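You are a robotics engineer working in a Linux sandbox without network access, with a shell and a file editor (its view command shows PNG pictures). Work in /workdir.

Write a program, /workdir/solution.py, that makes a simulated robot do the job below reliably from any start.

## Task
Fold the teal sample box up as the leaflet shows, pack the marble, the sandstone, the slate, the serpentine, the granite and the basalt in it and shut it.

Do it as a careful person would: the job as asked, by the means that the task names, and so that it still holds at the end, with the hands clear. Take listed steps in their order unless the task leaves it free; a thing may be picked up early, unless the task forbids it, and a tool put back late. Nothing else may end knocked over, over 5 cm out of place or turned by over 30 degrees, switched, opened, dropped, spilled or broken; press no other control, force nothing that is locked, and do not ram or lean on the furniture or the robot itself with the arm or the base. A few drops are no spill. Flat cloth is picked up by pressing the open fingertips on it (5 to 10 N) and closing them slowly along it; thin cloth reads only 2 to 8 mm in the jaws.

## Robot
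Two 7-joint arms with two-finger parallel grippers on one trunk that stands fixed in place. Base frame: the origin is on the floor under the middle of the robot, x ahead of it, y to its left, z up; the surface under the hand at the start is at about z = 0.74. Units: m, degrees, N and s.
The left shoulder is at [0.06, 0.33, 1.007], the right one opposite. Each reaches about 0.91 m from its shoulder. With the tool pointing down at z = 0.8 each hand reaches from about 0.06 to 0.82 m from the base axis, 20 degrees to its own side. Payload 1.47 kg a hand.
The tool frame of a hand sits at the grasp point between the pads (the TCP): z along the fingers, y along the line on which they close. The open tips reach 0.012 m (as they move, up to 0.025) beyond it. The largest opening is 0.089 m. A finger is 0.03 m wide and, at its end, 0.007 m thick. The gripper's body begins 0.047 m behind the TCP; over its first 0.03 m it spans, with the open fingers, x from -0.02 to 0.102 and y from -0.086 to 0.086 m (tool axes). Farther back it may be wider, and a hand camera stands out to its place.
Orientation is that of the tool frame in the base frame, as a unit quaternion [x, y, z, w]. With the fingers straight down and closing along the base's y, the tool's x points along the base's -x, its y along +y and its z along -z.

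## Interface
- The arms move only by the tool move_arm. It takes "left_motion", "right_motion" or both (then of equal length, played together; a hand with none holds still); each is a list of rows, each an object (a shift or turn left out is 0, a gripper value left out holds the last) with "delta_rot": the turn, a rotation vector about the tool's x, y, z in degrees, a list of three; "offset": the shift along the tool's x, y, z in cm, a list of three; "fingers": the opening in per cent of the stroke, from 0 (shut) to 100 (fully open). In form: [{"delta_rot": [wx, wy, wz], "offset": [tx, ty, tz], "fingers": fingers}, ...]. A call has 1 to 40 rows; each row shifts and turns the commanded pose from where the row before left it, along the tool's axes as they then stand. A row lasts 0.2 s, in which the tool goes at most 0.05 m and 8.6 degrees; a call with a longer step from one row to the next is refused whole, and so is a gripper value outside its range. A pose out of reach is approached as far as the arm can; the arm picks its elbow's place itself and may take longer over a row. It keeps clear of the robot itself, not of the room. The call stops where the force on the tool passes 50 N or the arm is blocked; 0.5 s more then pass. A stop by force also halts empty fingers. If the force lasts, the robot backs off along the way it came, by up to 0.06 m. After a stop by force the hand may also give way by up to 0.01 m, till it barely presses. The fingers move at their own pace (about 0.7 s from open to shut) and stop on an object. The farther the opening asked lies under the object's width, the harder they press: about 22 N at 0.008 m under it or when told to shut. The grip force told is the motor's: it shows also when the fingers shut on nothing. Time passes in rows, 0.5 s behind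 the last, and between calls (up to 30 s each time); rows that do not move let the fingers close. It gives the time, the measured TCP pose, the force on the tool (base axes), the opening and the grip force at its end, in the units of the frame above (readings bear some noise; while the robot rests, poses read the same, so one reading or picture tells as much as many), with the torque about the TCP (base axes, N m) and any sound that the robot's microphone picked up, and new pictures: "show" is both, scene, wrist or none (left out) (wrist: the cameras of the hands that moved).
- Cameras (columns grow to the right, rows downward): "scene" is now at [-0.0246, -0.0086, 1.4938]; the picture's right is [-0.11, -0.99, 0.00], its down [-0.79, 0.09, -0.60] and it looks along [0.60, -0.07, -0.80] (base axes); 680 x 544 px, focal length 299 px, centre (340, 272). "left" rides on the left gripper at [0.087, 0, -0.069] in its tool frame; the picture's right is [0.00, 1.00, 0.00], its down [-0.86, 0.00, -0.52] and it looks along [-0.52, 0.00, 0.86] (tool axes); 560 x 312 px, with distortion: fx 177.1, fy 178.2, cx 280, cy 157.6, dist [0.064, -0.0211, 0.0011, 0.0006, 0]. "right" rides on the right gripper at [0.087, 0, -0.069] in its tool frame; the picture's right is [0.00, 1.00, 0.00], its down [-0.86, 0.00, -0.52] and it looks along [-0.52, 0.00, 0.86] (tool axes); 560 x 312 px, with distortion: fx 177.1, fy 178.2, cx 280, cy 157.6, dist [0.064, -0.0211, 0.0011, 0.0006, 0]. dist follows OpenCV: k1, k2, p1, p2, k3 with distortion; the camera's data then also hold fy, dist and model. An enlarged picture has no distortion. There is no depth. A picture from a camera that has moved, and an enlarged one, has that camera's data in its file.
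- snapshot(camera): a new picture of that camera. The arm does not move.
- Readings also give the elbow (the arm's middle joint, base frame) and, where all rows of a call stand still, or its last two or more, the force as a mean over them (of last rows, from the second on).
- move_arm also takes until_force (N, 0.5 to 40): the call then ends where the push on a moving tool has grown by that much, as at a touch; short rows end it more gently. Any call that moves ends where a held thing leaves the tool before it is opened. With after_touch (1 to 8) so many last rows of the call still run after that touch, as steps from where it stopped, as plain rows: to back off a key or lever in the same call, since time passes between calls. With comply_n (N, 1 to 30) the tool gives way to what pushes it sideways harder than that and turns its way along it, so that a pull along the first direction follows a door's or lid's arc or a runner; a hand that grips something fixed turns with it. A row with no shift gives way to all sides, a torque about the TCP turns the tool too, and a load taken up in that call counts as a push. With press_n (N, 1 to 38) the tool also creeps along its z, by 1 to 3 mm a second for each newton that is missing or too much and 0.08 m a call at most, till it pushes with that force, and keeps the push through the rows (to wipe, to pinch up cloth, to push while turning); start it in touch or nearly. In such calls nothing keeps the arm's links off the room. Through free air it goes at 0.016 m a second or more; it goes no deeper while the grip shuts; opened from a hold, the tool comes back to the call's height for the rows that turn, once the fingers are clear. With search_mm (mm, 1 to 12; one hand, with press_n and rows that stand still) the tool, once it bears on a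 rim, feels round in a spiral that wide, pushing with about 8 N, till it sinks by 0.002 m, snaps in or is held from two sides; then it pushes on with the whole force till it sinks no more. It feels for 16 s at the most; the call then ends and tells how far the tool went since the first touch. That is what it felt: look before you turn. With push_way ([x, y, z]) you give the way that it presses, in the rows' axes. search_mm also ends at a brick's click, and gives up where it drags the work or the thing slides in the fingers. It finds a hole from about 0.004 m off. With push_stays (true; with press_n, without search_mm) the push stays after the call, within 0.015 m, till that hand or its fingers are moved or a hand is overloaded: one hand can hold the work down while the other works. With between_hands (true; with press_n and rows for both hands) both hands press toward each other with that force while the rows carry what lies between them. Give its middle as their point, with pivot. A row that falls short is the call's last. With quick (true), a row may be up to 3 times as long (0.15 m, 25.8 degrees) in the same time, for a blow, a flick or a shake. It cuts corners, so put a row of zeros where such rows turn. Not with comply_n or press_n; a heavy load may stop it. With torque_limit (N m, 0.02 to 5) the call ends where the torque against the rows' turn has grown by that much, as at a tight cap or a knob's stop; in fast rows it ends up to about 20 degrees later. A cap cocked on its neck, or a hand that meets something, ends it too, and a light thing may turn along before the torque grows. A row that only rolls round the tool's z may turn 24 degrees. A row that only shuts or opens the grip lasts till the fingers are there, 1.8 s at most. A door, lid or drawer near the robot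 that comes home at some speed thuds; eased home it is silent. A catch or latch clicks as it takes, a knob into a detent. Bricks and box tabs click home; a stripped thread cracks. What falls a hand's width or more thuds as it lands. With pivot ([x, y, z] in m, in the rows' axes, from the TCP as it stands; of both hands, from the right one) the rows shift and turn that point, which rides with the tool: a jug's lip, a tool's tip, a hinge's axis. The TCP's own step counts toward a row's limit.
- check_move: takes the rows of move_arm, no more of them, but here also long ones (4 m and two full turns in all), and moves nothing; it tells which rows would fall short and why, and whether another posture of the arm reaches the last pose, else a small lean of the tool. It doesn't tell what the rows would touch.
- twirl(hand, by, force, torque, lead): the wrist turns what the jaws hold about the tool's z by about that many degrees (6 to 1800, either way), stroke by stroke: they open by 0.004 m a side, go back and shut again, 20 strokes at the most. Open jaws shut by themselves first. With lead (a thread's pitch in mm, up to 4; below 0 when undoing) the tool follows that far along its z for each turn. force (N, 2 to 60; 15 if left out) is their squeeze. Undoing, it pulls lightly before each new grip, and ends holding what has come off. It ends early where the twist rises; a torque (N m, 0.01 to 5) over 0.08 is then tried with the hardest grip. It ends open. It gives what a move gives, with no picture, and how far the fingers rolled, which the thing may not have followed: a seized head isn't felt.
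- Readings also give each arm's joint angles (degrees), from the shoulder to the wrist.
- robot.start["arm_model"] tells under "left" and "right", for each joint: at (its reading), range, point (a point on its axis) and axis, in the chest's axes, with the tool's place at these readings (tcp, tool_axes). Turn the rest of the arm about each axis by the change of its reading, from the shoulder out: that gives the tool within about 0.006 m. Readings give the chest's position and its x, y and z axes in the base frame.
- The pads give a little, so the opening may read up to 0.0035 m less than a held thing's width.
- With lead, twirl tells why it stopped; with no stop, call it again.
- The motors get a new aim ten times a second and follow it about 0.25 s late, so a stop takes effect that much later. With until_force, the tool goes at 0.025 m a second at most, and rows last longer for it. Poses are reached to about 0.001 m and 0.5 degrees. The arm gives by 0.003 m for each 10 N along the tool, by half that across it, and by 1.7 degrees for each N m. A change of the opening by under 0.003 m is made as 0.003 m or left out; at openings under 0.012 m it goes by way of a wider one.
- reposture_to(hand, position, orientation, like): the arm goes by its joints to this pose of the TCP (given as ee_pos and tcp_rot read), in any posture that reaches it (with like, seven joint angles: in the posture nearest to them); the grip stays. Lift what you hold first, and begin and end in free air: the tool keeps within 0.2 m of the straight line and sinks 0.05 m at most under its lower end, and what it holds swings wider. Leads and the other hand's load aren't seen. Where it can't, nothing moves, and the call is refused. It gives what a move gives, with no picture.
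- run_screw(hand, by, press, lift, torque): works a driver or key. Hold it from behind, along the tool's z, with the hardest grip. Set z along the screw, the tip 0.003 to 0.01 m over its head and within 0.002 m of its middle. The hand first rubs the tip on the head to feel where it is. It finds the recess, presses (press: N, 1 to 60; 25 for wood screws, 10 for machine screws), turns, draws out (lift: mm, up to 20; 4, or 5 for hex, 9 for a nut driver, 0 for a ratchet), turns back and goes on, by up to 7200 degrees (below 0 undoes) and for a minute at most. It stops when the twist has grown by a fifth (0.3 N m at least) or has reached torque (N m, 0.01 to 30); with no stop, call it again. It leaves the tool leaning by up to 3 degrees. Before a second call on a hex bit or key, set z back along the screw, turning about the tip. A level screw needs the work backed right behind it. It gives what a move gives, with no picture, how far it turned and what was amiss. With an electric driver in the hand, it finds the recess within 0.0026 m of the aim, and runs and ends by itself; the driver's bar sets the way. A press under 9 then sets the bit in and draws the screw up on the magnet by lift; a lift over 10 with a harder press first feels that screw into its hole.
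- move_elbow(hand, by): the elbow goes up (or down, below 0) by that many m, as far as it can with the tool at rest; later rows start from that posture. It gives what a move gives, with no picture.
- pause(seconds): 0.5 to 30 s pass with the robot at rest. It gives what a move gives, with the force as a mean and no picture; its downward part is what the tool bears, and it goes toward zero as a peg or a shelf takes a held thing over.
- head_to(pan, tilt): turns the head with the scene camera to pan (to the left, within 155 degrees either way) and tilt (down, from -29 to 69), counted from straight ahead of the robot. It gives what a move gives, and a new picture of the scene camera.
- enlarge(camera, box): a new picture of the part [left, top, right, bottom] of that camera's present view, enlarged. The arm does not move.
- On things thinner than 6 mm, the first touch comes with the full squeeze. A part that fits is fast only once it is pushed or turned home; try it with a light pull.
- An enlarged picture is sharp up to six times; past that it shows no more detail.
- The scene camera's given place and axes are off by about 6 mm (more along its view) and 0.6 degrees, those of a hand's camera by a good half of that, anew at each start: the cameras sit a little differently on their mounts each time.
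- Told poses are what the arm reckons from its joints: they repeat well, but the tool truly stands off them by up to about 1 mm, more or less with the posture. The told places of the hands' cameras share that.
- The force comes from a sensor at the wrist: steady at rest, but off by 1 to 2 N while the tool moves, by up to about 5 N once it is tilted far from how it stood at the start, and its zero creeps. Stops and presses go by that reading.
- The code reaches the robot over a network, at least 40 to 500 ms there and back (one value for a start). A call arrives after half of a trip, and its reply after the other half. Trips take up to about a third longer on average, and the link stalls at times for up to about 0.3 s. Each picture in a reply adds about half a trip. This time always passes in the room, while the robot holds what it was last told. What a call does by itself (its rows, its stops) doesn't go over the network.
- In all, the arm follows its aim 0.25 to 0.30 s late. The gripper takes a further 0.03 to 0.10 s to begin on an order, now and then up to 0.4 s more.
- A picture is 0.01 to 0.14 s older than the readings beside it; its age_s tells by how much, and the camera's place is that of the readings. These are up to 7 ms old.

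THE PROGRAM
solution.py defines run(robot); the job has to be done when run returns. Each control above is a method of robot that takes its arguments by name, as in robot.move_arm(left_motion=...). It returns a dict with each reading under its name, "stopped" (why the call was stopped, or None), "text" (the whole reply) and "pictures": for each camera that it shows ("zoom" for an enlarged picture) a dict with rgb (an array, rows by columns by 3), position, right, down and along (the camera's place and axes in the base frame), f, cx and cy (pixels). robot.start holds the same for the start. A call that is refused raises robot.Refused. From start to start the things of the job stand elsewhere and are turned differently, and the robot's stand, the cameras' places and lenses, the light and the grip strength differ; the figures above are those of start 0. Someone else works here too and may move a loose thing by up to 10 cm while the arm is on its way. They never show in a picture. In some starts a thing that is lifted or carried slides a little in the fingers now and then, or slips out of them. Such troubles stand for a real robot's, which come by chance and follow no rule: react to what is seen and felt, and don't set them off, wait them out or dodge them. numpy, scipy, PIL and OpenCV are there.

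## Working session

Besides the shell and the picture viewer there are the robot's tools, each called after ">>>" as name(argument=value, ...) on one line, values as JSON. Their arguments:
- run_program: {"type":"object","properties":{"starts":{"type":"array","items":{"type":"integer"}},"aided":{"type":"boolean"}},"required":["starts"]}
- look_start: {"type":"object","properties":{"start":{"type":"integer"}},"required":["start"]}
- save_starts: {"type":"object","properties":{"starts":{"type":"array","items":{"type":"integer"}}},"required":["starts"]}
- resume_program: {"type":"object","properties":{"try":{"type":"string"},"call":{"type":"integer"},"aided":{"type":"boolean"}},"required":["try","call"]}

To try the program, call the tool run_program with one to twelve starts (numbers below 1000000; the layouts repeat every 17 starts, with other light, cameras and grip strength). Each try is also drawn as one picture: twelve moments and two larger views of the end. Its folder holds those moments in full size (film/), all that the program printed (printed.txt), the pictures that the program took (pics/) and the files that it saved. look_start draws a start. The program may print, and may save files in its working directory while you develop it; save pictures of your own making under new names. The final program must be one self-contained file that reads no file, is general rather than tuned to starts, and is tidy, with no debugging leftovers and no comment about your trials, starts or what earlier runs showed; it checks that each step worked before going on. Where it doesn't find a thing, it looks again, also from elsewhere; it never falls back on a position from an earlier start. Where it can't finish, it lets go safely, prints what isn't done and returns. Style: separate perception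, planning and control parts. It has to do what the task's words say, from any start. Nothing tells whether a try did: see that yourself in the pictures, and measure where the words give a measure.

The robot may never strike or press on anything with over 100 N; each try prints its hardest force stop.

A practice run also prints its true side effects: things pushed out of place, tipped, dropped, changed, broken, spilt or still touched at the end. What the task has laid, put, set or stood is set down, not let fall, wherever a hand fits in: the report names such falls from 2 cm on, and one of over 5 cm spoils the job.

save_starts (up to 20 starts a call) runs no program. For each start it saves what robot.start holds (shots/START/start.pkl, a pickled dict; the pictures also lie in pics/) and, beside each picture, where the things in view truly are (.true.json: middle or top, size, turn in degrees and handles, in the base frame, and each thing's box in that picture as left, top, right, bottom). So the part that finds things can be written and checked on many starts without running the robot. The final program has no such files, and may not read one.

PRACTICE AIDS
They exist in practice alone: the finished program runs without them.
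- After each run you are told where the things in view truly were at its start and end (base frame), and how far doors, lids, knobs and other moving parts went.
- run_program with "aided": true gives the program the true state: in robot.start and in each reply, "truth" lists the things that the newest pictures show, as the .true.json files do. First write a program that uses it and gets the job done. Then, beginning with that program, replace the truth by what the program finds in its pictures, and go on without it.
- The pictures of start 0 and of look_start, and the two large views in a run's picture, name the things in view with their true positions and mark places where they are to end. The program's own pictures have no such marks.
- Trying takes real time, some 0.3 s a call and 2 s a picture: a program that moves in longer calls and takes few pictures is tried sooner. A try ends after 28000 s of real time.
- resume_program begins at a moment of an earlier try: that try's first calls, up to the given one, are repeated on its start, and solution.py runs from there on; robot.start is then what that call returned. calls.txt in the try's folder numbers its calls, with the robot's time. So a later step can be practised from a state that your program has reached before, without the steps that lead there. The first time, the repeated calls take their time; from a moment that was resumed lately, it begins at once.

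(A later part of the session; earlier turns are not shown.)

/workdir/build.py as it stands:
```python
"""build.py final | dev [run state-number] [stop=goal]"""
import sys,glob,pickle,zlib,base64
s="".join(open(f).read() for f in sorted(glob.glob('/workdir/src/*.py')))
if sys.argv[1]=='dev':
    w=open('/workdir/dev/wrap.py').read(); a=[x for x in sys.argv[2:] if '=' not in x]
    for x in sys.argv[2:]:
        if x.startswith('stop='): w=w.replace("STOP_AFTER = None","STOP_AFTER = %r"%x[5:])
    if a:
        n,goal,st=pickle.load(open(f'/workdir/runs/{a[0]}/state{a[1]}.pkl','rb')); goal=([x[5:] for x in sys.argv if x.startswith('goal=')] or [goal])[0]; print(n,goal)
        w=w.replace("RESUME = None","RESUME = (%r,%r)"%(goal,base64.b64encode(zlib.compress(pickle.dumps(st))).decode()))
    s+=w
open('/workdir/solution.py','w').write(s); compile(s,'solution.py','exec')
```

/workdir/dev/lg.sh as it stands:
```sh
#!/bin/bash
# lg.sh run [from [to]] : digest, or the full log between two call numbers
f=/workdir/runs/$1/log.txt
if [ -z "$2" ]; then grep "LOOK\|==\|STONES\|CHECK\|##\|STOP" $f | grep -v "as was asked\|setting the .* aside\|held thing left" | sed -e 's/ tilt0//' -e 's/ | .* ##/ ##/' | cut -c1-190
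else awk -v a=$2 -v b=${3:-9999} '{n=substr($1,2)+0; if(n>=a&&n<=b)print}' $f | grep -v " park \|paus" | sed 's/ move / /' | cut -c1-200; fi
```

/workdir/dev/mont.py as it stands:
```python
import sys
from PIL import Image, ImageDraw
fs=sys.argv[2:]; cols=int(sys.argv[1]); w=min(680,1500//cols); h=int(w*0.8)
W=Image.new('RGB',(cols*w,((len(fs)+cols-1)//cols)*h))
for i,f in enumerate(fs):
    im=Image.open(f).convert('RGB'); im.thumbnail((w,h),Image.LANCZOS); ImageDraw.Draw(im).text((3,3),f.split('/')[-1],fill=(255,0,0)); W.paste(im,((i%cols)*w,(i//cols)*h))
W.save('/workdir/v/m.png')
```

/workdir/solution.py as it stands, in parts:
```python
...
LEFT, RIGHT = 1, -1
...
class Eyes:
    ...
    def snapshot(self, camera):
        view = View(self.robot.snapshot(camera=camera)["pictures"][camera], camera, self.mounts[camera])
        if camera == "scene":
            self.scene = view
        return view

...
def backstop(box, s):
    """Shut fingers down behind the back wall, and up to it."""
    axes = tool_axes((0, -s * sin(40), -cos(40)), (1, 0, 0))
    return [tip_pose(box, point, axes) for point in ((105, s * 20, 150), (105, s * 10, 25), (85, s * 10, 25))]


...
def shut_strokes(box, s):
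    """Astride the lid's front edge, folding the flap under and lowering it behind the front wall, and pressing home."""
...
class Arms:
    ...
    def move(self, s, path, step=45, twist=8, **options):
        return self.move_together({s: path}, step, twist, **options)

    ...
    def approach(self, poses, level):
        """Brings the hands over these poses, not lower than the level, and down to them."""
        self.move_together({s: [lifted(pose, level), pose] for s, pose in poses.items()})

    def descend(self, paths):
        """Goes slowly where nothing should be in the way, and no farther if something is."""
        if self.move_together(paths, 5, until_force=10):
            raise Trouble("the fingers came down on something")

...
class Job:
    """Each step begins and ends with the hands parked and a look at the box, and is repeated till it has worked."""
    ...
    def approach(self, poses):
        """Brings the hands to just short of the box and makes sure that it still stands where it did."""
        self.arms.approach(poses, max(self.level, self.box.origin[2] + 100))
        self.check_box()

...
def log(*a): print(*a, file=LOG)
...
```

```bash
cd /workdir; grep -n "== folding the left wing" runs/077_start1043/log.txt; dev/lg.sh 077_start1043 355 | grep -v STONES | cut -c1-190; cat runs/077_start1043/printed.txt; for r in runs/077*; do echo $r $(grep -c . $r/log.txt) $(grep "LOOK" $r/log.txt | grep -o "fw=[0-7][0-9]* \|bw=[0-9]* " | uniq | tr -d '\n') $(grep "CHECK lid" $r/log.txt | grep -o "lid=[0-9.>]*" | tr '\n' ' '); done
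```

```text
322:[376] == folding the left wing and the right wing (463s)
[355] LOOK (475.9,74.4,740.0,-21.3) sup0.94 fw=90 wt=84 iw=93 bw=37 ls=90 lfe=93 lbe=93 rs=89 rfe=92 rbe=94
[357] == packing the basalt (445s)
[359] approach | r14 [  -4.3 -261.    48.5] F[0.9 0.5 0.2] g56.0
[360] check basa[ 378.2 -167. ] [  -3.5 -260.4    0. ]
[361] pick_up | r9 [  -5.  -260.2    9. ] F[1.  0.4 0.1] g56.0
[362] open | r3 [  -4.8 -260.     7.1] F[0.5 0.3 0.6] g40.1
[363] set_down | r4 [  -5.  -260.9   71.5] F[ 0.6  0.  -1.1] g40.1
[364] set_down | r9 [35.9  0.1 73.1] F[ 0.8  0.3 -1. ] g40.1
[366] set_down | r11 [35.4  0.4 19.8] F[ 0.6  0.6 -1.2] g40.1
[367] set_down | r5 [26.9  0.3 14.8] F[ 0.9  0.4 -0.7] g40.1
[368] set_down | r4 [26.9  0.5 14.7] F[0.5 0.6 0.1] g40.1 STOP stopped in row 3 (right hand): the force on the tool changed by as much as was asked; the commanded pose now l
[369] open | r3 [27.   0.4 15. ] F[ 0.7  0.3 -0.1] g43.1
[370] set_down | r3 [27.   0.5 40.4] F[0.7 0.2 0. ] g43.1
[371] set_down | r2 [29.3  0.1 64. ] F[0.6 0.2 0.2] g56.4
[372] check basa[500.   63.7] [26.4 -1.3  3. ]
[372] CHECK noted basa[500.   63.7] [55. 40. 20.] [26.4 -1.3  3. ] -90 True [None, None]
[376] LOOK (475.7,74.5,740.0,-21.2) sup0.93 fw=90 wt=84 iw=93 bw=37 ls=90 lfe=93 lbe=93 rs=89 rfe=92 rbe=94
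[376] == packing the marble (461s)
[376] == packing the sandstone (461s)
[376] == packing the slate (461s)
[376] == packing the serpentine (461s)
[376] == packing the granite (461s)
[376] == packing the basalt (461s)
[376] == folding the left wing and the right wing (463s)
[376] == setting the box straight (463s)
[377] approach | l13 [ -0.7 116.9  69.7] F[0.4 0.1 0.7] g44.1 | r13 [  -0.4 -116.4   70.1] F[0.7 0.3 0.2] g43.5
[379] grip_sides | l8 [ -0.2 116.8  31.4] F[0.7 0.2 0.8] g44.1 | r8 [  -0.8 -116.3   31.2] F[0.6 0.3 0.1] g43.5
[380] grip_sides | l4 [ -0.1 112.   32. ] F[ 1.3 -2.   2.8] g2.9 | r4 [  -0.1 -111.7   32.2] F[ 0.7 -0.4  2.6] g2.9
[381] slide_box | l17 [ 1.7  9.8 32.1] F[-0.1  1.8  3.8] g3.2 | r17 [  81.5 -199.1   32.2] F[-0.7  3.4  2.9] g2.9
[382] let_go | l3 [  0.6 112.   30.6] F[ 0.7 -0.2  0.5] g18.1 | r3 [  -0.4 -110.6   31.8] F[ 0.8 -0.5  0. ] g18.1
[389] LOOK (479.9,-28.7,740.0,-0.2) sup0.90 fw=90 wt=84 iw=93 bw=37 ls=90 lfe=93 lbe=93 rs=89 rfe=92 rbe=93
[390] approach | l13 [174.5 136.3 128.3] F[ 0.6 -0.4  0.7] g64.4 | r13 [ 176.7 -138.5  127.7] F[0.9 0.3 0.2] g64.0
[392] crease_flaps | l11 [175.8 137.4  78.5] F[ 0.  -0.6  0.8] g64.4 | r11 [ 175.4 -137.2   77.8] F[0.5 0.3 0.5] g64.0
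[393] crease_flaps | l20 [ 61.9 137.2 131.8] F[1.  0.2 0.9] g23.9 | r20 [  61.7 -136.9  132. ] F[ 1.5  0.4 -0.1] g24.3
[394] crease_flaps | l5 [ 69.2 137.4 132.3] F[ 1.1 -0.7  0.5] g2.9 | r5 [  68.6 -136.9  132.8] F[1.8 0.4 2.2] g2.9
[395] crease_flaps | l16 [ 38.9 102.  132.5] F[ 0.9 -0.7  0.4] g3.2 | r16 [  39.2 -101.8  132.7] F[1.9 1.1 3. ] g3.2
[397] crease_flaps | l12 [ 42.8 123.8 217.2] F[0.9 0.  0.4] g22.0 | r12 [  43.2 -123.8  216.1] F[0.6 0.4 0.4] g22.0
[404] LOOK (479.1,-28.7,740.0,-0.2) sup0.91 fw=90 wt=84 iw=93 bw=38 ls=90 lfe=93 lbe=93 lw=56 rs=89 rfe=92 rbe=93 rw=56
[404] == folding the tuck flap (506s)
[404] == setting the box straight (506s)
[405] approach | r14 [217.8 -19.6 156.7] F[0.8 0.2 0.8] g79.6
[407] crease_flaps | r10 [217.6 -20.  111.3] F[0.9 0.1 0.5] g79.6
[408] crease_flaps | r12 [143.1 -20.  177.2] F[1.4 0.3 0.4] g29.6
[409] crease_flaps | r7 [140.  -20.4 177.3] F[3.1 0.5 5.5] g8.4
[411] crease_flaps | r14 [161.  -20.4 136.7] F[0.8 0.7 1.5] g8.7
[413] crease_flaps | r18 [129.9 -19.6 221.8] F[ 1.2 -0.1  0.4] g26.0
[417] LOOK (473.8,-29.0,740.0,-0.2) sup0.91 fw=90 wt=84 iw=93 bw=42 tf=59 ls=90 lfe=93 lbe=93 lw=56 rs=89 rfe=92 rbe=93 rw=56
[417] == lowering the wings into the box (529s)
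[417] == setting the box straight (529s)
[418] approach | l13 [211.4 112.9 159.8] F[ 1.3 -0.3  0.9] g69.2 | r13 [ 211.3 -113.2  160.4] F[0.4 0.2 0.3] g69.2
[420] guide_wings | l12 [211.9 113.5 104.5] F[ 0.8 -0.1  0.8] g69.2 | r12 [ 211.7 -113.3  104.9] F[0.8 0.1 0.1] g69.2
[421] guide_wings | l22 [ 70.3 109.7 132.3] F[1.5 0.  0. ] g51.1 | r22 [  70.3 -109.3  133.2] F[0.7 0.4 0.2] g51.1
[422] guide_wings | l29 [ -9.4 105.1  72. ] F[1.8 3.7 3. ] g41.2 | r29 [ -10.1 -105.    72.1] F[ 0.3 -4.   3.6] g41.2
[424] guide_wings | l18 [ -7.4 106.7  79.4] F[1.9 2.8 0.8] g39.5 | r18 [  -9.2 -106.5   77.7] F[ 1.9 -2.1  1.2] g39.5 STOP stopped in row 5 (right hand): the held thing left the tool; the co
[425] guide_wings | l14 [ 36.6 112.4 126.7] F[ 0.5 -0.1  0.4] g70.5 | r14 [  36.8 -112.2  126.1] F[0.7 0.5 0.9] g69.5
[433] approach | r15 [   0.5 -150.4  109.9] F[0.7 0.3 0.8] g88.7
[434] CHECK lid back wall=91.4>90.8/None lid=65.9>66.5/None tuck flap=58.6>58.6/None [-2.5  0.8  0. ]
[437] LOOK (468.4,-28.3,740.0,-0.2) sup0.33 fw=90 wt=84 iw=93 bw=91 lid=66 tf=59 ls=90 lfe=93 lbe=93 lw=85 rs=89 rfe=92 rbe=93 rw=91
[437] == shutting the lid (576s)
[437] == lowering the wings into the box (576s)
[438] approach | l13 [104.9  19.7 149.7] F[ 0.7 -0.9  0.8] g0.0
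[440] shut_lid | l26 [105.3  10.9  25.6] F[ 0.7 -0.4  1.2] g0.0
[441] shut_lid | l4 [85.3 11.3 25.3] F[ 0.5 -0.2  0.9] g0.0
[442] approach | r13 [-41.5  -9.2 149.3] F[0.7 0.4 0.8] g51.1
[443] shut_lid | r11 [-41.1 -10.2  97.3] F[0.7 0.6 0.7] g51.1
[444] shut_lid | r29 [-51.1  -7.8  60.6] F[ 1.6  0.8 12.2] g65.5
[446] rise | r2 [-54.5  -9.7 127.2] F[0.4 0.4 0.9] g60.8 STOP stopped in row 2 (right hand): the held thing left the tool; the commanded pose is now the measured one
[447] rise | r1 [-51.5  -7.7 134.3] F[0.5 0.8 0.6] g60.4
[448] shut_lid | l8 [105.4  21.  149.7] F[ 0.7 -0.4  0.9] g0.0
[456] approach | r13 [  -0.  -149.9  109.8] F[0.8 0.7 0.8] g88.7
[457] CHECK lid back wall=91.2>90.4/None lid=68.4>69.3/None tuck flap=89.0>89.0/None [-2.6  0.6  0. ]
[460] LOOK (445.0,-27.1,740.0,0.3) sup0.32 fw=90 wt=84 iw=93 bw=90 lid=69 tf=89 ls=90 lfe=93 lbe=93 lw=85 rs=89 rfe=92 rbe=93 rw=88
[460] == lowering the wings into the box (609s)
[461] approach | l13 [105.6  20.  149.6] F[ 0.4 -0.5  0.4] g0.0
[463] shut_lid | l26 [105.2  11.   24.7] F[ 0.7 -0.6  1.1] g0.0
[464] shut_lid | l4 [85.3 10.5 25.3] F[ 0.8 -0.6  0.5] g0.0
[465] approach | r13 [-42.  -10.  143.3] F[0.8 0.1 0.6] g49.2
[466] shut_lid | r11 [-41.8  -9.8  90.9] F[0.9 0.4 0.9] g49.2
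[467] shut_lid | r29 [-49.8  -9.9  57.5] F[ 3.5 -2.6  9.6] g63.3
[469] rise | r2 [-52.8  -9.8 124.4] F[0.9 0.3 0.6] g61.6
[470] shut_lid | l8 [105.4  20.4 150.9] F[ 0.6 -0.9  0.9] g0.0
[478] approach | r13 [  -0.3 -150.2  110. ] F[0.9 0.1 0.4] g88.7
[479] CHECK lid back wall=91.1>90.6/None lid=93.7>80.7/None tuck flap=89.0>89.0/None [-2.7  0.8  0. ]
[482] LOOK (447.1,-27.3,740.0,0.6) sup0.33 fw=88 wt=84 iw=93 bw=91 lid=81 tf=89 ls=90 lfe=93 lbe=93 lw=85 rs=90 rfe=92 rbe=93 rw=88
[482] == lowering the wings into the box (637s)
[483] approach | l13 [104.9  19.5 149.6] F[ 1.3 -0.6  0.6] g0.0
[485] shut_lid | l26 [105.2  11.2  25.7] F[ 1.2 -0.7  1. ] g0.0
[486] shut_lid | l4 [85.  10.7 25.9] F[ 0.8 -0.1  0.8] g0.0
[487] approach | r13 [-55.2  -9.6 142.9] F[0.8 0.1 1. ] g62.3
[488] shut_lid | r13 [-54.8 -10.7  78.2] F[0.6 0.1 0.5] g62.3
[489] shut_lid | r7 [-50.9  -9.6  57.2] F[ 2.8 -1.4  7.4] g63.6
[491] rise | r2 [-54.3  -9.6 100.7] F[0.7 0.5 0.2] g62.3
[492] shut_lid | l8 [104.9  21.2 151. ] F[ 0.8 -0.5  0.8] g0.0
[500] approach | r13 [  -0.1 -149.8  109.8] F[1.  0.7 1.1] g88.7
[501] CHECK lid back wall=88.0>90.0/None lid=76.2>74.1/None tuck flap=89.0>89.0/None [-0.9 -0.1  0. ]
[504] LOOK (446.5,-27.6,740.0,0.4) sup0.42 fw=89 wt=84 iw=93 bw=90 lid=74 tf=89 ls=92 lfe=93 lbe=93 lw=85 rs=90 rfe=92 rbe=93 rw=89
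[504] == lowering the wings into the box (661s)
[505] approach | l13 [104.5  19.9 150. ] F[ 0.8 -0.1  0.3] g0.0
[507] shut_lid | l26 [105.1  10.8  25.2] F[ 0.7 -0.8  1.1] g0.0
[508] shut_lid | l4 [85.6 11.1 26.1] F[ 3.9 -0.   0.7] g0.0
[509] approach | r13 [-54.8  -9.9 142.8] F[1.3 0.3 0.8] g61.9
[510] shut_lid | r11 [-54.   -9.9  92.3] F[1.1 0.4 0.7] g61.9
[511] shut_lid | r10 [-50.8  -9.9  56.6] F[ 3.4 -1.2  7.4] g63.6
[513] rise | r2 [-54.1  -9.8 116.8] F[1.5 0.6 0.8] g61.9
[514] shut_lid | l8 [104.9  20.8 150. ] F[ 0.4 -0.4  0.7] g0.0
[522] approach | r13 [  -0.1 -149.5  109.8] F[1.4 0.5 1. ] g88.7
[523] CHECK lid back wall=89.1>90.2/None lid=75.9>75.4/None tuck flap=89.0>89.0/None [-1.7 -0.2  0. ]
[526] LOOK (445.5,-27.5,740.0,0.6) sup0.32 fw=89 wt=84 iw=93 bw=90 lid=75 tf=89 ls=92 lfe=93 lbe=93 lw=92 rs=90 rfe=92 rbe=93 rw=88
Not done: shutting the lid (4 tries failed). Not packed: none. The box is not shut.
runs/077_start1038 379 fw=25 bw=37 bw=42 bw=89 lid=67.4>67.7 lid=91.6>91.3
runs/077_start1041 395 fw=27 bw=36 bw=37 bw=38 bw=39 bw=44 bw=93 bw=88 lid=63.6>63.3 lid=92.9>91.4
runs/077_start1043 454 fw=26 bw=37 bw=38 bw=42 bw=91 bw=90 bw=91 bw=90 lid=65.9>66.5 lid=68.4>69.3 lid=93.7>80.7 lid=76.2>74.1 lid=75.9>75.4
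runs/077_start1045 404 fw=26 bw=37 bw=38 bw=39 bw=44 bw=91 bw=90 lid=67.6>65.7 lid=93.7>90.0
runs/077_start1048 378 fw=26 bw=36 bw=37 bw=38 bw=43 bw=93 bw=91 lid=65.0>64.2 lid=88.9>89.4
runs/077_start1049 398 fw=25 bw=36 bw=41 bw=91 bw=92 lid=65.0>64.8 lid=89.3>88.8
runs/077_start1052 380 fw=26 bw=37 bw=38 bw=43 bw=91 bw=89 lid=65.3>64.6 lid=92.2>90.4
runs/077_start1053 379 fw=29 bw=37 bw=38 bw=43 bw=92 bw=90 lid=66.4>65.3 lid=85.2>89.0
```

View /workdir/runs/077_start1043/film.png

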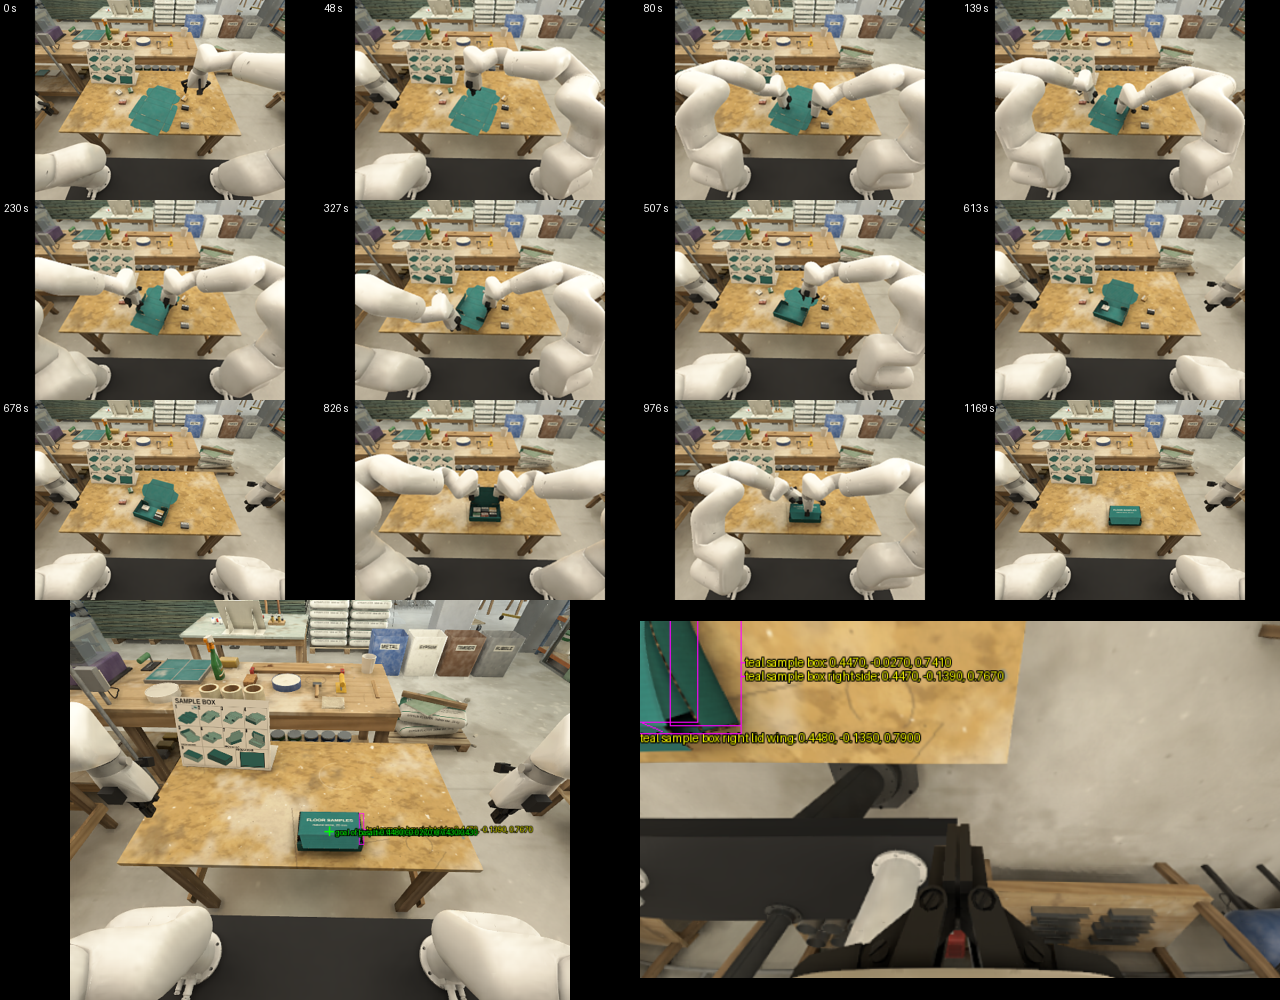

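```bash
cd /workdir; cat dev/t20.py; ls runs/077_start1043/*.pkl | grep "lid\|look4\|look5\|state4\|state5" | xargs -n1 basename | tr '\n' ' '; ls runs/077_start1043/pics | grep png | sort -n | tail -42 | tr '\n' ' '
```

```text
exec(open('/workdir/dev/L.py').read())
ims=[]
a=sys.argv[1:]
for run,n in zip(a[::2],a[1::2]):
    view,G,moved,T=getlook(run,n)
    fits=[fit_box(g,view,moved) for g in G]
    for f in fits: print(run,n,short(f,T),round(evidence(f,view),1),round(np.mean(support(f,view)),2))
    f=fits[np.argmax([evidence(fit, view) - 5 * rank for rank, fit in enumerate(fits)])]
    ims.append(cv2.resize(draw(f,view),(500,400),interpolation=cv2.INTER_AREA))
while len(ims)%3: ims.append(np.zeros_like(ims[0]))
cv2.imwrite('/workdir/v/m.png',np.vstack([np.hstack(ims[i:i+3]) for i in range(0,len(ims),3)]))
lid434.pkl lid457.pkl lid479.pkl lid501.pkl lid523.pkl look404.pkl look417.pkl look437.pkl look460.pkl look482.pkl look504.pkl look526.pkl look56.pkl state404.pkl state417.pkl state437.pkl state460.pkl state482.pkl state504.pkl state58.pkl 362_zoom.png 363_zoom.png 364_scene.png 366_left.png 371_zoom.png 377_left.png 381_zoom.png 382_zoom.png 383_zoom.png 384_scene.png 386_left.png 391_zoom.png 397_left.png 401_zoom.png 402_zoom.png 403_zoom.png 404_scene.png 406_right.png 411_zoom.png 418_right.png 422_zoom.png 424_zoom.png 436_zoom.png 438_zoom.png 452_zoom.png 454_zoom.png 466_zoom.png 468_zoom.png 482_zoom.png 484_right.png 489_zoom.png 506_zoom.png 508_right.png 513_zoom.png 529_zoom.png 531_right.png 536_zoom.png 552_zoom.png 554_right.png 559_zoom.png 575_zoom.png 577_right.png 
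```

```bash
cd /workdir; sed -n '/^class Eyes/,$p' src/c_see2.py
```

```text
class Eyes:
    """Takes pictures and keeps what has been learnt about the cameras."""

    def __init__(self, robot):
        self.robot = robot
        self.mounts = {name: np.zeros(6) for name in ("scene", *HAND.values())}
        self.scene = self.window = self.last_look = self.white = None

    def snapshot(self, camera):
        view = View(self.robot.snapshot(camera=camera)["pictures"][camera], camera, self.mounts[camera])
        if camera == "scene":
            self.scene = view
        return view

    def enlarge(self, window):
        return View(self.robot.enlarge(camera="scene", box=window)["pictures"]["zoom"], "scene", self.mounts["scene"])

    def window_on(self, points, least=0.25):
        """A part of the scene picture that holds these points and has at least that share of its width."""
        pixels, size = self.scene.project(np.atleast_2d(points)), self.scene.size
        span = size * np.clip(np.max((np.ptp(pixels, axis=0) + 16) / size), least, 1)
        corner = np.clip((pixels.min(0) + pixels.max(0) - span) / 2, 0, size - span)
        return [int(value) for value in (*corner, *(corner + span))]

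    def look_at(self, guesses, moved):
        """The box after a step that may have changed these folds. The likelier guess comes first."""
        for least in (0.25, 0.4, 0.6):
            if least > 0.5:
                self.face(guesses[0].origin)
            self.window = self.window_on(np.vstack([guess.corners() for guess in guesses]), least)
            view = self.last_look = self.enlarge(self.window)
            fits = [fit_box(guess, view, moved) for guess in guesses]
            found = fits[np.argmax([evidence(fit, view) - 5 * rank for rank, fit in enumerate(fits)])]
            if np.mean(support(found, view)) > 0.55:
                return found
        raise Trouble("the box does not look as it should")

    def look_at_lid(self, s, box):
        """The box with its lid as a hand's camera sees it from the side, where a gap shows best."""
        view = self.snapshot(HAND[s])
        trials = [box.but(folds={"back wall": wall, "lid": lid}) for wall in (90, 84, 78) for lid in range(90, 20, -2)]
        best = max(trials, key=lambda trial: np.sum((view.teal - 0.5) * silhouette(trial, view)))
        return refine_box(best, [view], ["back wall", "lid"], (4, 3, 2), 3)

    def flaps_are_in(self, box):
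        """Whether the last look shows no flap sticking out from under the shut lid."""
        box = box.but(folds=dict.fromkeys(FLAPS, 88))
        return all(search_fold(box, self.last_look, name, 0, 90).folds[name] > 50 for name in FLAPS)

    def face(self, place):
        x, y, z = place - self.scene.place
        self.robot.head_to(pan=float(np.degrees(np.arctan2(y, x))),
                           tilt=float(min(68, np.degrees(np.arctan2(-z, np.hypot(x, y))))))
        self.snapshot("scene")

    def box_has_moved(self, box):
        return stray_teal(box, self.last_look, self.enlarge(self.window)) > 300

    def find_blank(self):
        """The flat blank, looked for with the head as it stands and then turned."""
        for head in (None, (0, 55), (25, 50), (-25, 50)):
            if head:
                self.robot.head_to(pan=head[0], tilt=head[1])
            guess = search_box(Box((530, 0, TABLE_Z), 0), self.snapshot("scene"), np.arange(-270, 271, 10.0),
                               np.arange(-60, 61, 4.0))
            self.window = self.window_on(guess.corners() + (guess.corners() - guess.origin) * (0.1, 0.1, 0))
            self.last_look = self.enlarge(self.window)
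            found, _ = calibrate(guess, [self.last_look], 3)
            if np.mean(support(found, self.last_look)) > 0.7:
                return found
        raise Trouble("the flat box is not to be seen")

    def find_stones(self, names, table, box):
        """Those of the stones that can be seen on the table."""
        sightings, found = [], {}
        for x, y in ((560, 300), (560, -290), (760, -200), (760, 250), (400, 400), (400, -400), (400, 0), (700, -500),
                     (650, 500)):
            sightings += spot_stones(self.enlarge(self.window_on([x, y, table.height], 0.28)), table, box)
            if sightings:
                best = sorted(sightings, key=lambda one: -one.score)[:3]
                white = np.median([one.paper for one in best], axis=0) if self.white is None else self.white
                found = name_stones(sightings, white, names)
                if len(found) == len(names):
                    self.white = white
                    break
        return found

    def check_stone(self, s, guess):
        """The stone near the guess as a hand's camera sees it, or None."""
        view = self.snapshot(HAND[s])
        fits = [fit_stone(view, guess.but(guess.origin, guess.yaw + half_turn), 6, 8) for half_turn in (0, 180)]
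        stone, score = max(fits, key=lambda fit: fit[1])
        if score < 0.6 or guess.size[2] > STONE_SIZE[2]:
            stone, score = fit_bare(view, guess, 9, 16)
        return guess.but(stone.origin, guess.yaw + wrap(stone.yaw - guess.yaw, 180)) if score > 0.5 else None
```

```bash
cd /workdir/runs/077_start1043/pics; python3 /workdir/dev/mont.py 3 452_zoom.png 482_zoom.png 484_right.png 506_zoom.png 508_right.png 531_right.png 529_zoom.png 575_zoom.png 577_right.png; cd /workdir; grep -h "crease_flaps | r7 \|crease_flaps | r14 \[1[56]" runs/07[07]*/log.txt runs/067*/log.txt | cut -c1-100; grep -h "shut_lid | r2[0-9]" runs/07[07]*/log.txt | cut -c1-100
```

```text
[409] move crease_flaps | r7 [140.3 -20.  177.2] F[1.7 0.3 4.8] g8.1
[411] move crease_flaps | r14 [161.6 -19.9 136.9] F[ 2.1 -0.   0.3] g2.7
[394] move crease_flaps | r7 [140.4 -20.8 176.5] F[ 0.9 -1.6  4.7] g6.7
[396] move crease_flaps | r14 [160.9 -20.6 136.4] F[-2.4 -1.4 -0.6] g5.1
[410] move crease_flaps | r7 [140.4 -20.2 178. ] F[2.6 0.  4.8] g8.8
[412] move crease_flaps | r14 [161.2 -20.1 136.5] F[-1.1 -0.4 -0.1] g8.8
[430] move crease_flaps | r7 [140.8 -19.9 177.6] F[2.2 0.1 5.2] g8.4
[432] move crease_flaps | r14 [162.2 -21.2 137.2] F[ 0.5 -1.6  1.9] g3.2
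[409] move crease_flaps | r7 [140.7 -19.7 177.8] F[ 1.6 -0.9  3.6] g9.2
[411] move crease_flaps | r14 [161.3 -20.2 136.2] F[-1.7 -2.2 -1.4] g3.3
[389] move crease_flaps | r7 [140.2 -19.8 176.4] F[ 1.4 -0.1  3.3] g6.4
[391] move crease_flaps | r14 [161.1 -20.  136. ] F[-1.  -0.9 -0.7] g4.0
[425] move crease_flaps | r7 [139.6 -20.5 176.9] F[0.8 0.2 4.9] g6.4
[427] move crease_flaps | r14 [161.6 -20.2 136.7] F[-0.9 -0.8  0.7] g3.6
[389] move crease_flaps | r7 [141.2 -20.2 177.1] F[2.3 0.2 4.5] g8.8
[391] move crease_flaps | r14 [161.5 -20.3 136.1] F[-0.4 -2.1  0.7] g3.2
[409] move crease_flaps | r7 [140.7 -20.1 177. ] F[ 2.4 -0.4  5.3] g8.4
[411] move crease_flaps | r14 [160.7 -20.1 136.1] F[-3.3  1.6 -1.4] g9.1
[409] move crease_flaps | r7 [140.  -20.4 177.3] F[3.1 0.5 5.5] g8.4
[411] move crease_flaps | r14 [161.  -20.4 136.7] F[0.8 0.7 1.5] g8.7
[416] move crease_flaps | r7 [140.6 -20.4 176.7] F[ 1.2 -0.2  4.5] g8.4
[418] move crease_flaps | r14 [153.5 -19.9 151.9] F[-0.1 -0.1  2.9] g2.7 STOP stopped in row 11 (rig
[389] move crease_flaps | r7 [141.  -20.3 177.3] F[ 2.  -0.3  5.8] g8.8
[391] move crease_flaps | r14 [161.6 -20.6 136.5] F[-1.  -0.8  0.3] g3.2
[412] move crease_flaps | r7 [139.1 -19.8 175.9] F[1.4 0.3 3.1] g3.2
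[413] move crease_flaps | r14 [161.5 -20.3 137.1] F[ 1.3 -1.4  3.5] g3.2
[390] move crease_flaps | r7 [140.8 -20.4 176.7] F[ 1.5 -0.3  4.8] g8.9
[392] move crease_flaps | r14 [161.5 -20.2 136.8] F[-0.5  0.4  1.3] g9.1
[389] move crease_flaps | r7 [140.7 -19.8 177.4] F[ 1.9 -0.3  5.3] g8.8
[391] move crease_flaps | r14 [161.7 -20.5 137.2] F[-0.5 -1.8  0.7] g3.2
[409] move crease_flaps | r7 [140.6 -19.7 177.3] F[ 1.5 -0.1  4.3] g8.0
[411] move crease_flaps | r14 [154.2 -19.5 148.6] F[-0.5  2.2  0. ] g3.2 STOP stopped in row 11 (rig
[409] move crease_flaps | r7 [140.2 -19.6 177.1] F[ 2.  -0.5  4. ] g8.5
[411] move crease_flaps | r14 [161.1 -19.  137.1] F[3.9 1.9 1.3] g7.6
[389] move crease_flaps | r7 [140.8 -19.6 176.6] F[ 2.2 -0.1  6.2] g8.9
[391] move crease_flaps | r14 [161.9 -20.2 136.8] F[ 0.5 -1.8  2. ] g3.3
[409] move crease_flaps | r7 [139.3 -19.8 175.4] F[0.8 0.1 2.1] g3.4
[410] move crease_flaps | r14 [161.8 -19.9 137. ] F[-0.9 -1.6 -0.3] g3.0
[409] move crease_flaps | r7 [138.4 -19.9 174.5] F[0.6 0.6 2.6] g3.1
[410] move crease_flaps | r14 [161.2 -20.2 136.5] F[-1.6 -0.3  0.7] g3.1
[389] move crease_flaps | r7 [140.2 -20.1 176.7] F[ 1.1 -0.2  4.6] g8.8
[391] move crease_flaps | r14 [162.1 -20.7 137.3] F[-1.  -2.5  1.7] g2.7
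[407] move crease_flaps | r7 [140.1 -20.4 177.1] F[ 1.8 -0.4  4.5] g8.5
[409] move crease_flaps | r14 [161.2 -20.2 136.2] F[-1.4 -1.8  0. ] g8.0
[389] move crease_flaps | r7 [140.3 -19.9 176.9] F[ 1.5 -0.3  5.6] g9.2
[391] move crease_flaps | r14 [161.  -19.9 137.1] F[-1.8 -3.4 -1.6] g3.2
[444] move shut_lid | r29 [-53.8  -9.6  54.4] F[0.4 0.9 3.7] g62.1
[429] move shut_lid | r29 [-54.5  -9.2  54.2] F[-0.9 -1.9  2.7] g62.4
[444] move shut_lid | r29 [-54.4  -9.6  54.6] F[ 1.  -1.4  3.2] g62.8
[465] move shut_lid | r29 [-54.7  -9.2  53.8] F[ 0.2 -0.5  3.4] g62.0
[444] move shut_lid | r29 [-53.5  -9.3  53.7] F[-0.3 -0.   2.6] g62.0
[424] move shut_lid | r29 [-54.2  -9.4  54.1] F[ 0.1 -0.8  2.3] g62.0
[459] move shut_lid | r29 [-54.4  -9.5  54.6] F[-1.  -0.4  3.6] g62.0
[424] move shut_lid | r29 [-54.1  -9.6  54.3] F[-0.4 -0.9  3.4] g62.5
[443] move shut_lid | r29 [-53.3  -9.5  54. ] F[0.2 1.  3.6] g61.9
[444] move shut_lid | r29 [-51.1  -7.8  60.6] F[ 1.6  0.8 12.2] g65.5
[467] move shut_lid | r29 [-49.8  -9.9  57.5] F[ 3.5 -2.6  9.6] g63.3
[452] move shut_lid | r29 [-54.8  -9.6  54.1] F[-0.6 -0.6  3.5] g62.0
[423] move shut_lid | r29 [-53.6  -9.9  54.1] F[-0.2 -1.1  3.6] g62.7
[446] move shut_lid | r29 [-54.2  -9.6  54.4] F[ 0.5 -0.9  3.2] g62.7
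[425] move shut_lid | r29 [-54.7  -9.7  54.9] F[ 0.4 -0.7  3. ] g62.9
[424] move shut_lid | r29 [-54.1  -9.   55. ] F[-0.6  0.2  4. ] g62.4
```

View /workdir/v/m.png

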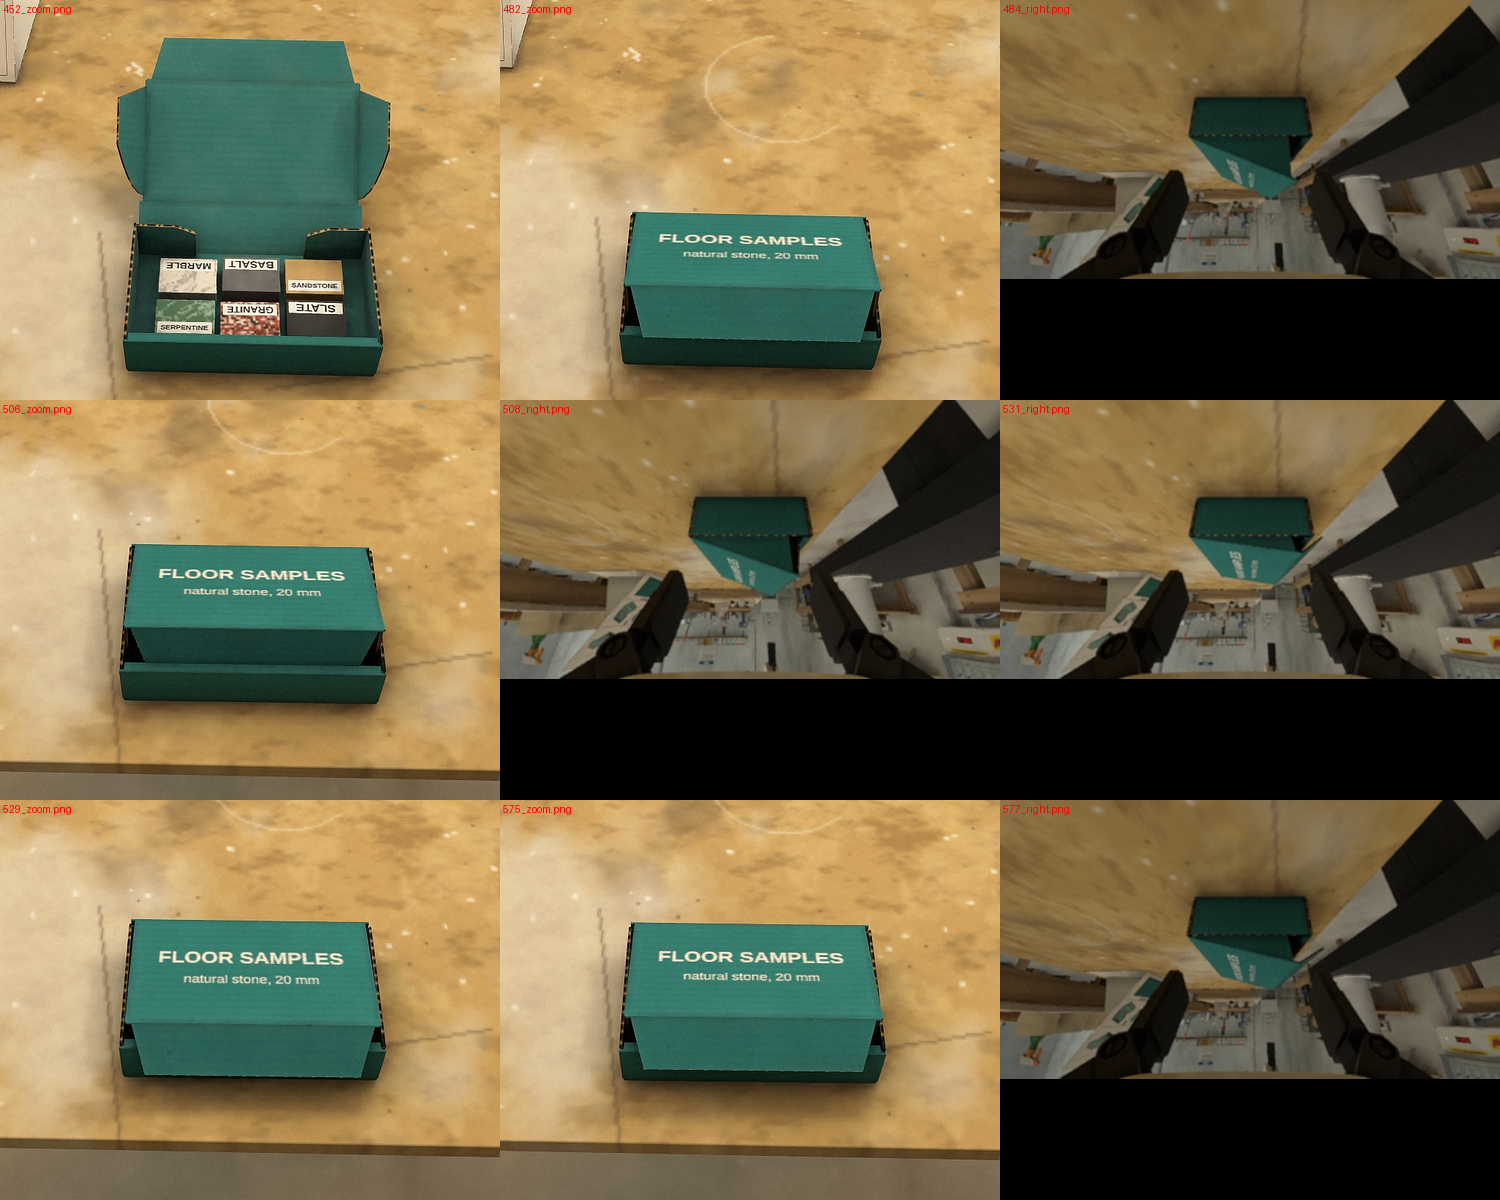

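```bash
cd /workdir; cat > dev/x_shut.py <<'EOF'

def shut_x(self, _):
    arms, stop = self.arms, backstop(self.box, LEFT)
    spy = self.arms.robot
    def show(k):
        spy.snapshot(camera="scene")
        T = spy.truth
        log("   k", k, T["teal sample box"]["tilt"], T["teal sample box"]["centre"], *[(n, T.get(n, {}).get("now")) for n in ("back wall", "lid", "tuck flap", "front wall")])
    down, press = shut_strokes(self.box, RIGHT)
    show(0)
    self.approach({LEFT: stop[0]})
    arms.descend({LEFT: stop[1:2]})
    arms.move(LEFT, stop[2:], 5)
    arms.approach({RIGHT: down[0]}, self.level)
    arms.descend({RIGHT: down[1:]})
    for k in range(0, len(press), 2):
        arms.move(RIGHT, press[k:k+2], 4, 4); show(k + 2)
    raise Stop
Job.shut_lid = shut_x
EOF
python3 build.py dev 077_start1043 437 "goal=shutting the lid"; cat dev/x_shut.py >> solution.py
```

```text
437 shutting the lid
```

>>> resume_program(try="077_start1043", call=437, aided=true)

```text
start 1043: the program ran to its end; ended at 1009 s after 32 calls; force stops 0; side effects: samplebox lid is still touched; picture: runs/078_start1043/film.png
truly, at the start (base frame, m): teal sample box middle [0.499, 0.056, 0.741], turned -112.0 degrees; marble middle [0.685, 0.369, 0.75], turned 49.0 degrees; teal sample box inside top [0.5, 0.055, 0.743], turned -112.0 degrees; sandstone middle [0.627, -0.195, 0.75], turned 146.0 degrees; slate middle [0.535, -0.19, 0.75], turned 77.0 degrees; serpentine middle [0.713, 0.273, 0.75], turned 23.0 degrees; granite middle [0.58, 0.314, 0.75], turned 89.0 degrees; basalt middle [0.378, -0.168, 0.75], turned 85.0 degrees; teal sample box right back ear middle [0.533, -0.105, 0.741], turned to 0.0 degrees (shut 90.0, open 0.0); teal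 sample box right side middle [0.448, -0.072, 0.741], turned to 0.0 degrees (shut 90.0, open 0.0); teal sample box right lid wing middle [0.622, -0.128, 0.741], turned to 0.0 degrees (shut 90.0, open 0.0); teal sample box right front ear middle [0.362, -0.038, 0.741], turned to -0.0 degrees (shut 90.0, open 0.0); teal sample box back wall middle [0.584, 0.022, 0.741], turned to -0.0 degrees (shut 90.0, open 0.0); teal sample box lid middle [0.665, -0.01, 0.741], turned to -0.0 degrees (shut 90.0, open 0.0); teal sample box lid flap middle [0.742, -0.041, 0.741], turned to 0.0 degrees (shut 90.0, open 0.0); teal sample box front wall middle [0.413, 0.09, 0.741], turned to -0.0 degrees (shut 90.0, open 0.0)
truly, at the end (base frame, m): teal sample box middle [0.469, -0.029, 0.741], turned -90.0 degrees; teal sample box inside top [0.471, -0.029, 0.743], turned -90.0 degrees; sandstone middle [0.498, -0.089, 0.753], turned -90.0 degrees; slate middle [0.45, -0.089, 0.753], turned 90.0 degrees; serpentine middle [0.448, 0.032, 0.753], turned -90.0 degrees; granite middle [0.447, -0.028, 0.753], turned 91.0 degrees; teal sample box wall top middle [0.406, -0.029, 0.793], turned to 86.7 degrees (shut 90.0, open 0.0); teal sample box back wall middle [0.536, -0.029, 0.767], turned to 89.7 degrees (shut 90.0, open 0.0); teal sample box lid flap middle [0.413, -0.029, 0.773], turned to 90.7 degrees (shut 90.0, open 0.0); teal sample box inner wall middle [0.41, -0.029, 0.768], turned to 92.5 degrees (shut 90.0, open 0.0); teal sample box front wall middle [0.403, -0.029, 0.767], turned to 89.4 degrees (shut 90.0, open 0.0); teal sample box left back ear middle [0.532, 0.055, 0.767], turned to 91.2 degrees (shut 90.0, open 0.0); teal sample box lid middle [0.475, -0.029, 0.794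], turned to 89.3 degrees (shut 90.0, open 0.0); teal sample box right front ear middle [0.406, -0.112, 0.767], turned to 89.6 degrees (shut 90.0, open 0.0); teal sample box left front ear middle [0.406, 0.053, 0.767], turned to 89.6 degrees (shut 90.0, open 0.0); teal sample box right back ear middle [0.532, -0.112, 0.767], turned to 91.1 degrees (shut 90.0, open 0.0)
truly, parts that move: teal sample box right back ear turns from 90 (shut) to 0 (open) degrees: 0 at the start, -40.6 to 161.8 on the way, 91.1 at the end; teal sample box right side turns from 90 (shut) to 0 (open) degrees: 0 at the start, 0 to 149.8 on the way, 89.1 at the end; teal sample box right lid wing turns from 90 (shut) to 0 (open) degrees: 0 at the start, 0 to 99.7 on the way, 87.3 at the end; teal sample box right front ear turns from 90 (shut) to 0 (open) degrees: -0 at the start, -40.7 to 161.8 on the way, 89.6 at the end; teal sample box back wall turns from 90 (shut) to 0 (open) degrees: -0 at the start, -1.2 to 90.5 on the way, 89.7 at the end; teal sample box lid turns from 90 (shut) to 0 (open) degrees: -0 at the start, -0.2 to 89.3 on the way, 89.3 at the end; teal sample box lid flap turns from 90 (shut) to 0 (open) degrees: 0 at the start, 0 to 104.1 on the way, 90.7 at the end; teal sample box front wall turns from 90 (shut) to 0 (open) degrees: -0 at the start, -0 to 90.9 on the way, 89.4 at the end
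stopped [32] LOOK (468.9,-28.6,740.0,-0.2) sup0.42 err[-0.1  0.4] -0.2 tilt0 fw=90 wt=84/87 iw=93 bw=91 lid=66/89 tf=59/91 ls=90 lfe=93/90 lbe=93 lw=85 rs=89 rfe=92/90 rbe=93/91 rw=91
```

```bash
cd /workdir; cut -c1-220 runs/078_start1043/log.txt
```

```text
[5] move approach | r15 [   0.5 -150.4  110.2] F[0.8 0.6 0.7] g88.7
[6] CHECK lid back wall=91.3>90.9/90.5 lid=66.0>66.5/67.1 tuck flap=58.6>58.6/58.6 [-2.   0.5  0. ]
[7] move park | r3 [   2.  -150.8  208.5] F[0.6 0.7 0.7] g88.7
[8] move park | r12 [-107.  -441.6  235.1] F[0.4 0.3 0.5] g0.0
[9] LOOK (468.9,-28.6,740.0,-0.2) sup0.42 err[-1.1  0.4] -0.2 tilt0 fw=90 wt=84 iw=93 bw=91 lid=66 tf=59 ls=90 lfe=93 lbe=93 lw=85 rs=89 rfe=92/90 rbe=93 rw=91/87
[9] == shutting the lid (8s)
   k 0 0 [0.47, -0.029, 0.741] ('back wall', None) ('lid', None) ('tuck flap', None) ('front wall', None)
[11] move approach | l13 [104.7  19.5 150. ] F[ 0.7 -0.6  0.4] g0.0
[13] move shut_x | l26 [105.1  10.6  25. ] F[ 0.6 -0.4  0.8] g0.0
[14] move shut_x | l4 [84.5 10.7 25. ] F[ 0.8 -0.4  1.4] g0.0
[15] move approach | r13 [-40.8  -9.6 148.6] F[0.9 0.7 0.9] g50.7
[16] move shut_x | r11 [-41.4  -9.4  97.4] F[0.5 0.4 1. ] g50.7
[17] move shut_x | r4 [-39.3  -9.8  88.1] F[0.3 0.2 1.3] g48.1
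   k 2 0 [0.47, -0.029, 0.741] ('back wall', 90.4) ('lid', 67.1) ('tuck flap', 61.3) ('front wall', 89.4)
[19] move shut_x | r2 [-36.7  -9.5  87.3] F[-1.4  0.4  1.9] g45.2
   k 4 0 [0.47, -0.029, 0.741] ('back wall', 89.4) ('lid', 67.8) ('tuck flap', 72.2) ('front wall', 89.4)
[21] move shut_x | r2 [-34.2  -9.5  88.2] F[-2.6  0.7  1.7] g39.1
   k 6 0 [0.47, -0.029, 0.741] ('back wall', 88.5) ('lid', 67.2) ('tuck flap', 86.1) ('front wall', 89.4)
[23] move shut_x | r3 [-33.4  -9.4  84.4] F[-3.3 -0.5  2.9] g35.9
   k 8 0 [0.47, -0.029, 0.741] ('back wall', 88.4) ('lid', 68.7) ('tuck flap', 96.3) ('front wall', 89.4)
[25] move shut_x | r4 [-36.   -9.2  74.2] F[-2.4 -0.4  3.4] g35.5
   k 10 0 [0.47, -0.029, 0.741] ('back wall', 89.0) ('lid', 73.5) ('tuck flap', 97.6) ('front wall', 89.4)
[27] move shut_x | r6 [-43.2  -9.8  71.6] F[1.4 0.2 2.2] g48.1
   k 12 0 [0.47, -0.029, 0.741] ('back wall', 88.5) ('lid', 75.8) ('tuck flap', 96.7) ('front wall', 89.4)
[29] move shut_x | r4 [-52.   -9.6  66. ] F[ 2.6 -0.1  3.9] g62.9
   k 14 0 [0.469, -0.029, 0.741] ('back wall', 90.2) ('lid', 79.7) ('tuck flap', 97.2) ('front wall', 89.4)
[31] move shut_x | r4 [-53.8  -9.4  54.7] F[ 0.8 -0.6  4.3] g62.3
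   k 16 0 [0.469, -0.029, 0.741] ('back wall', 89.7) ('lid', 89.3) ('tuck flap', 90.7) ('front wall', 89.4)
```

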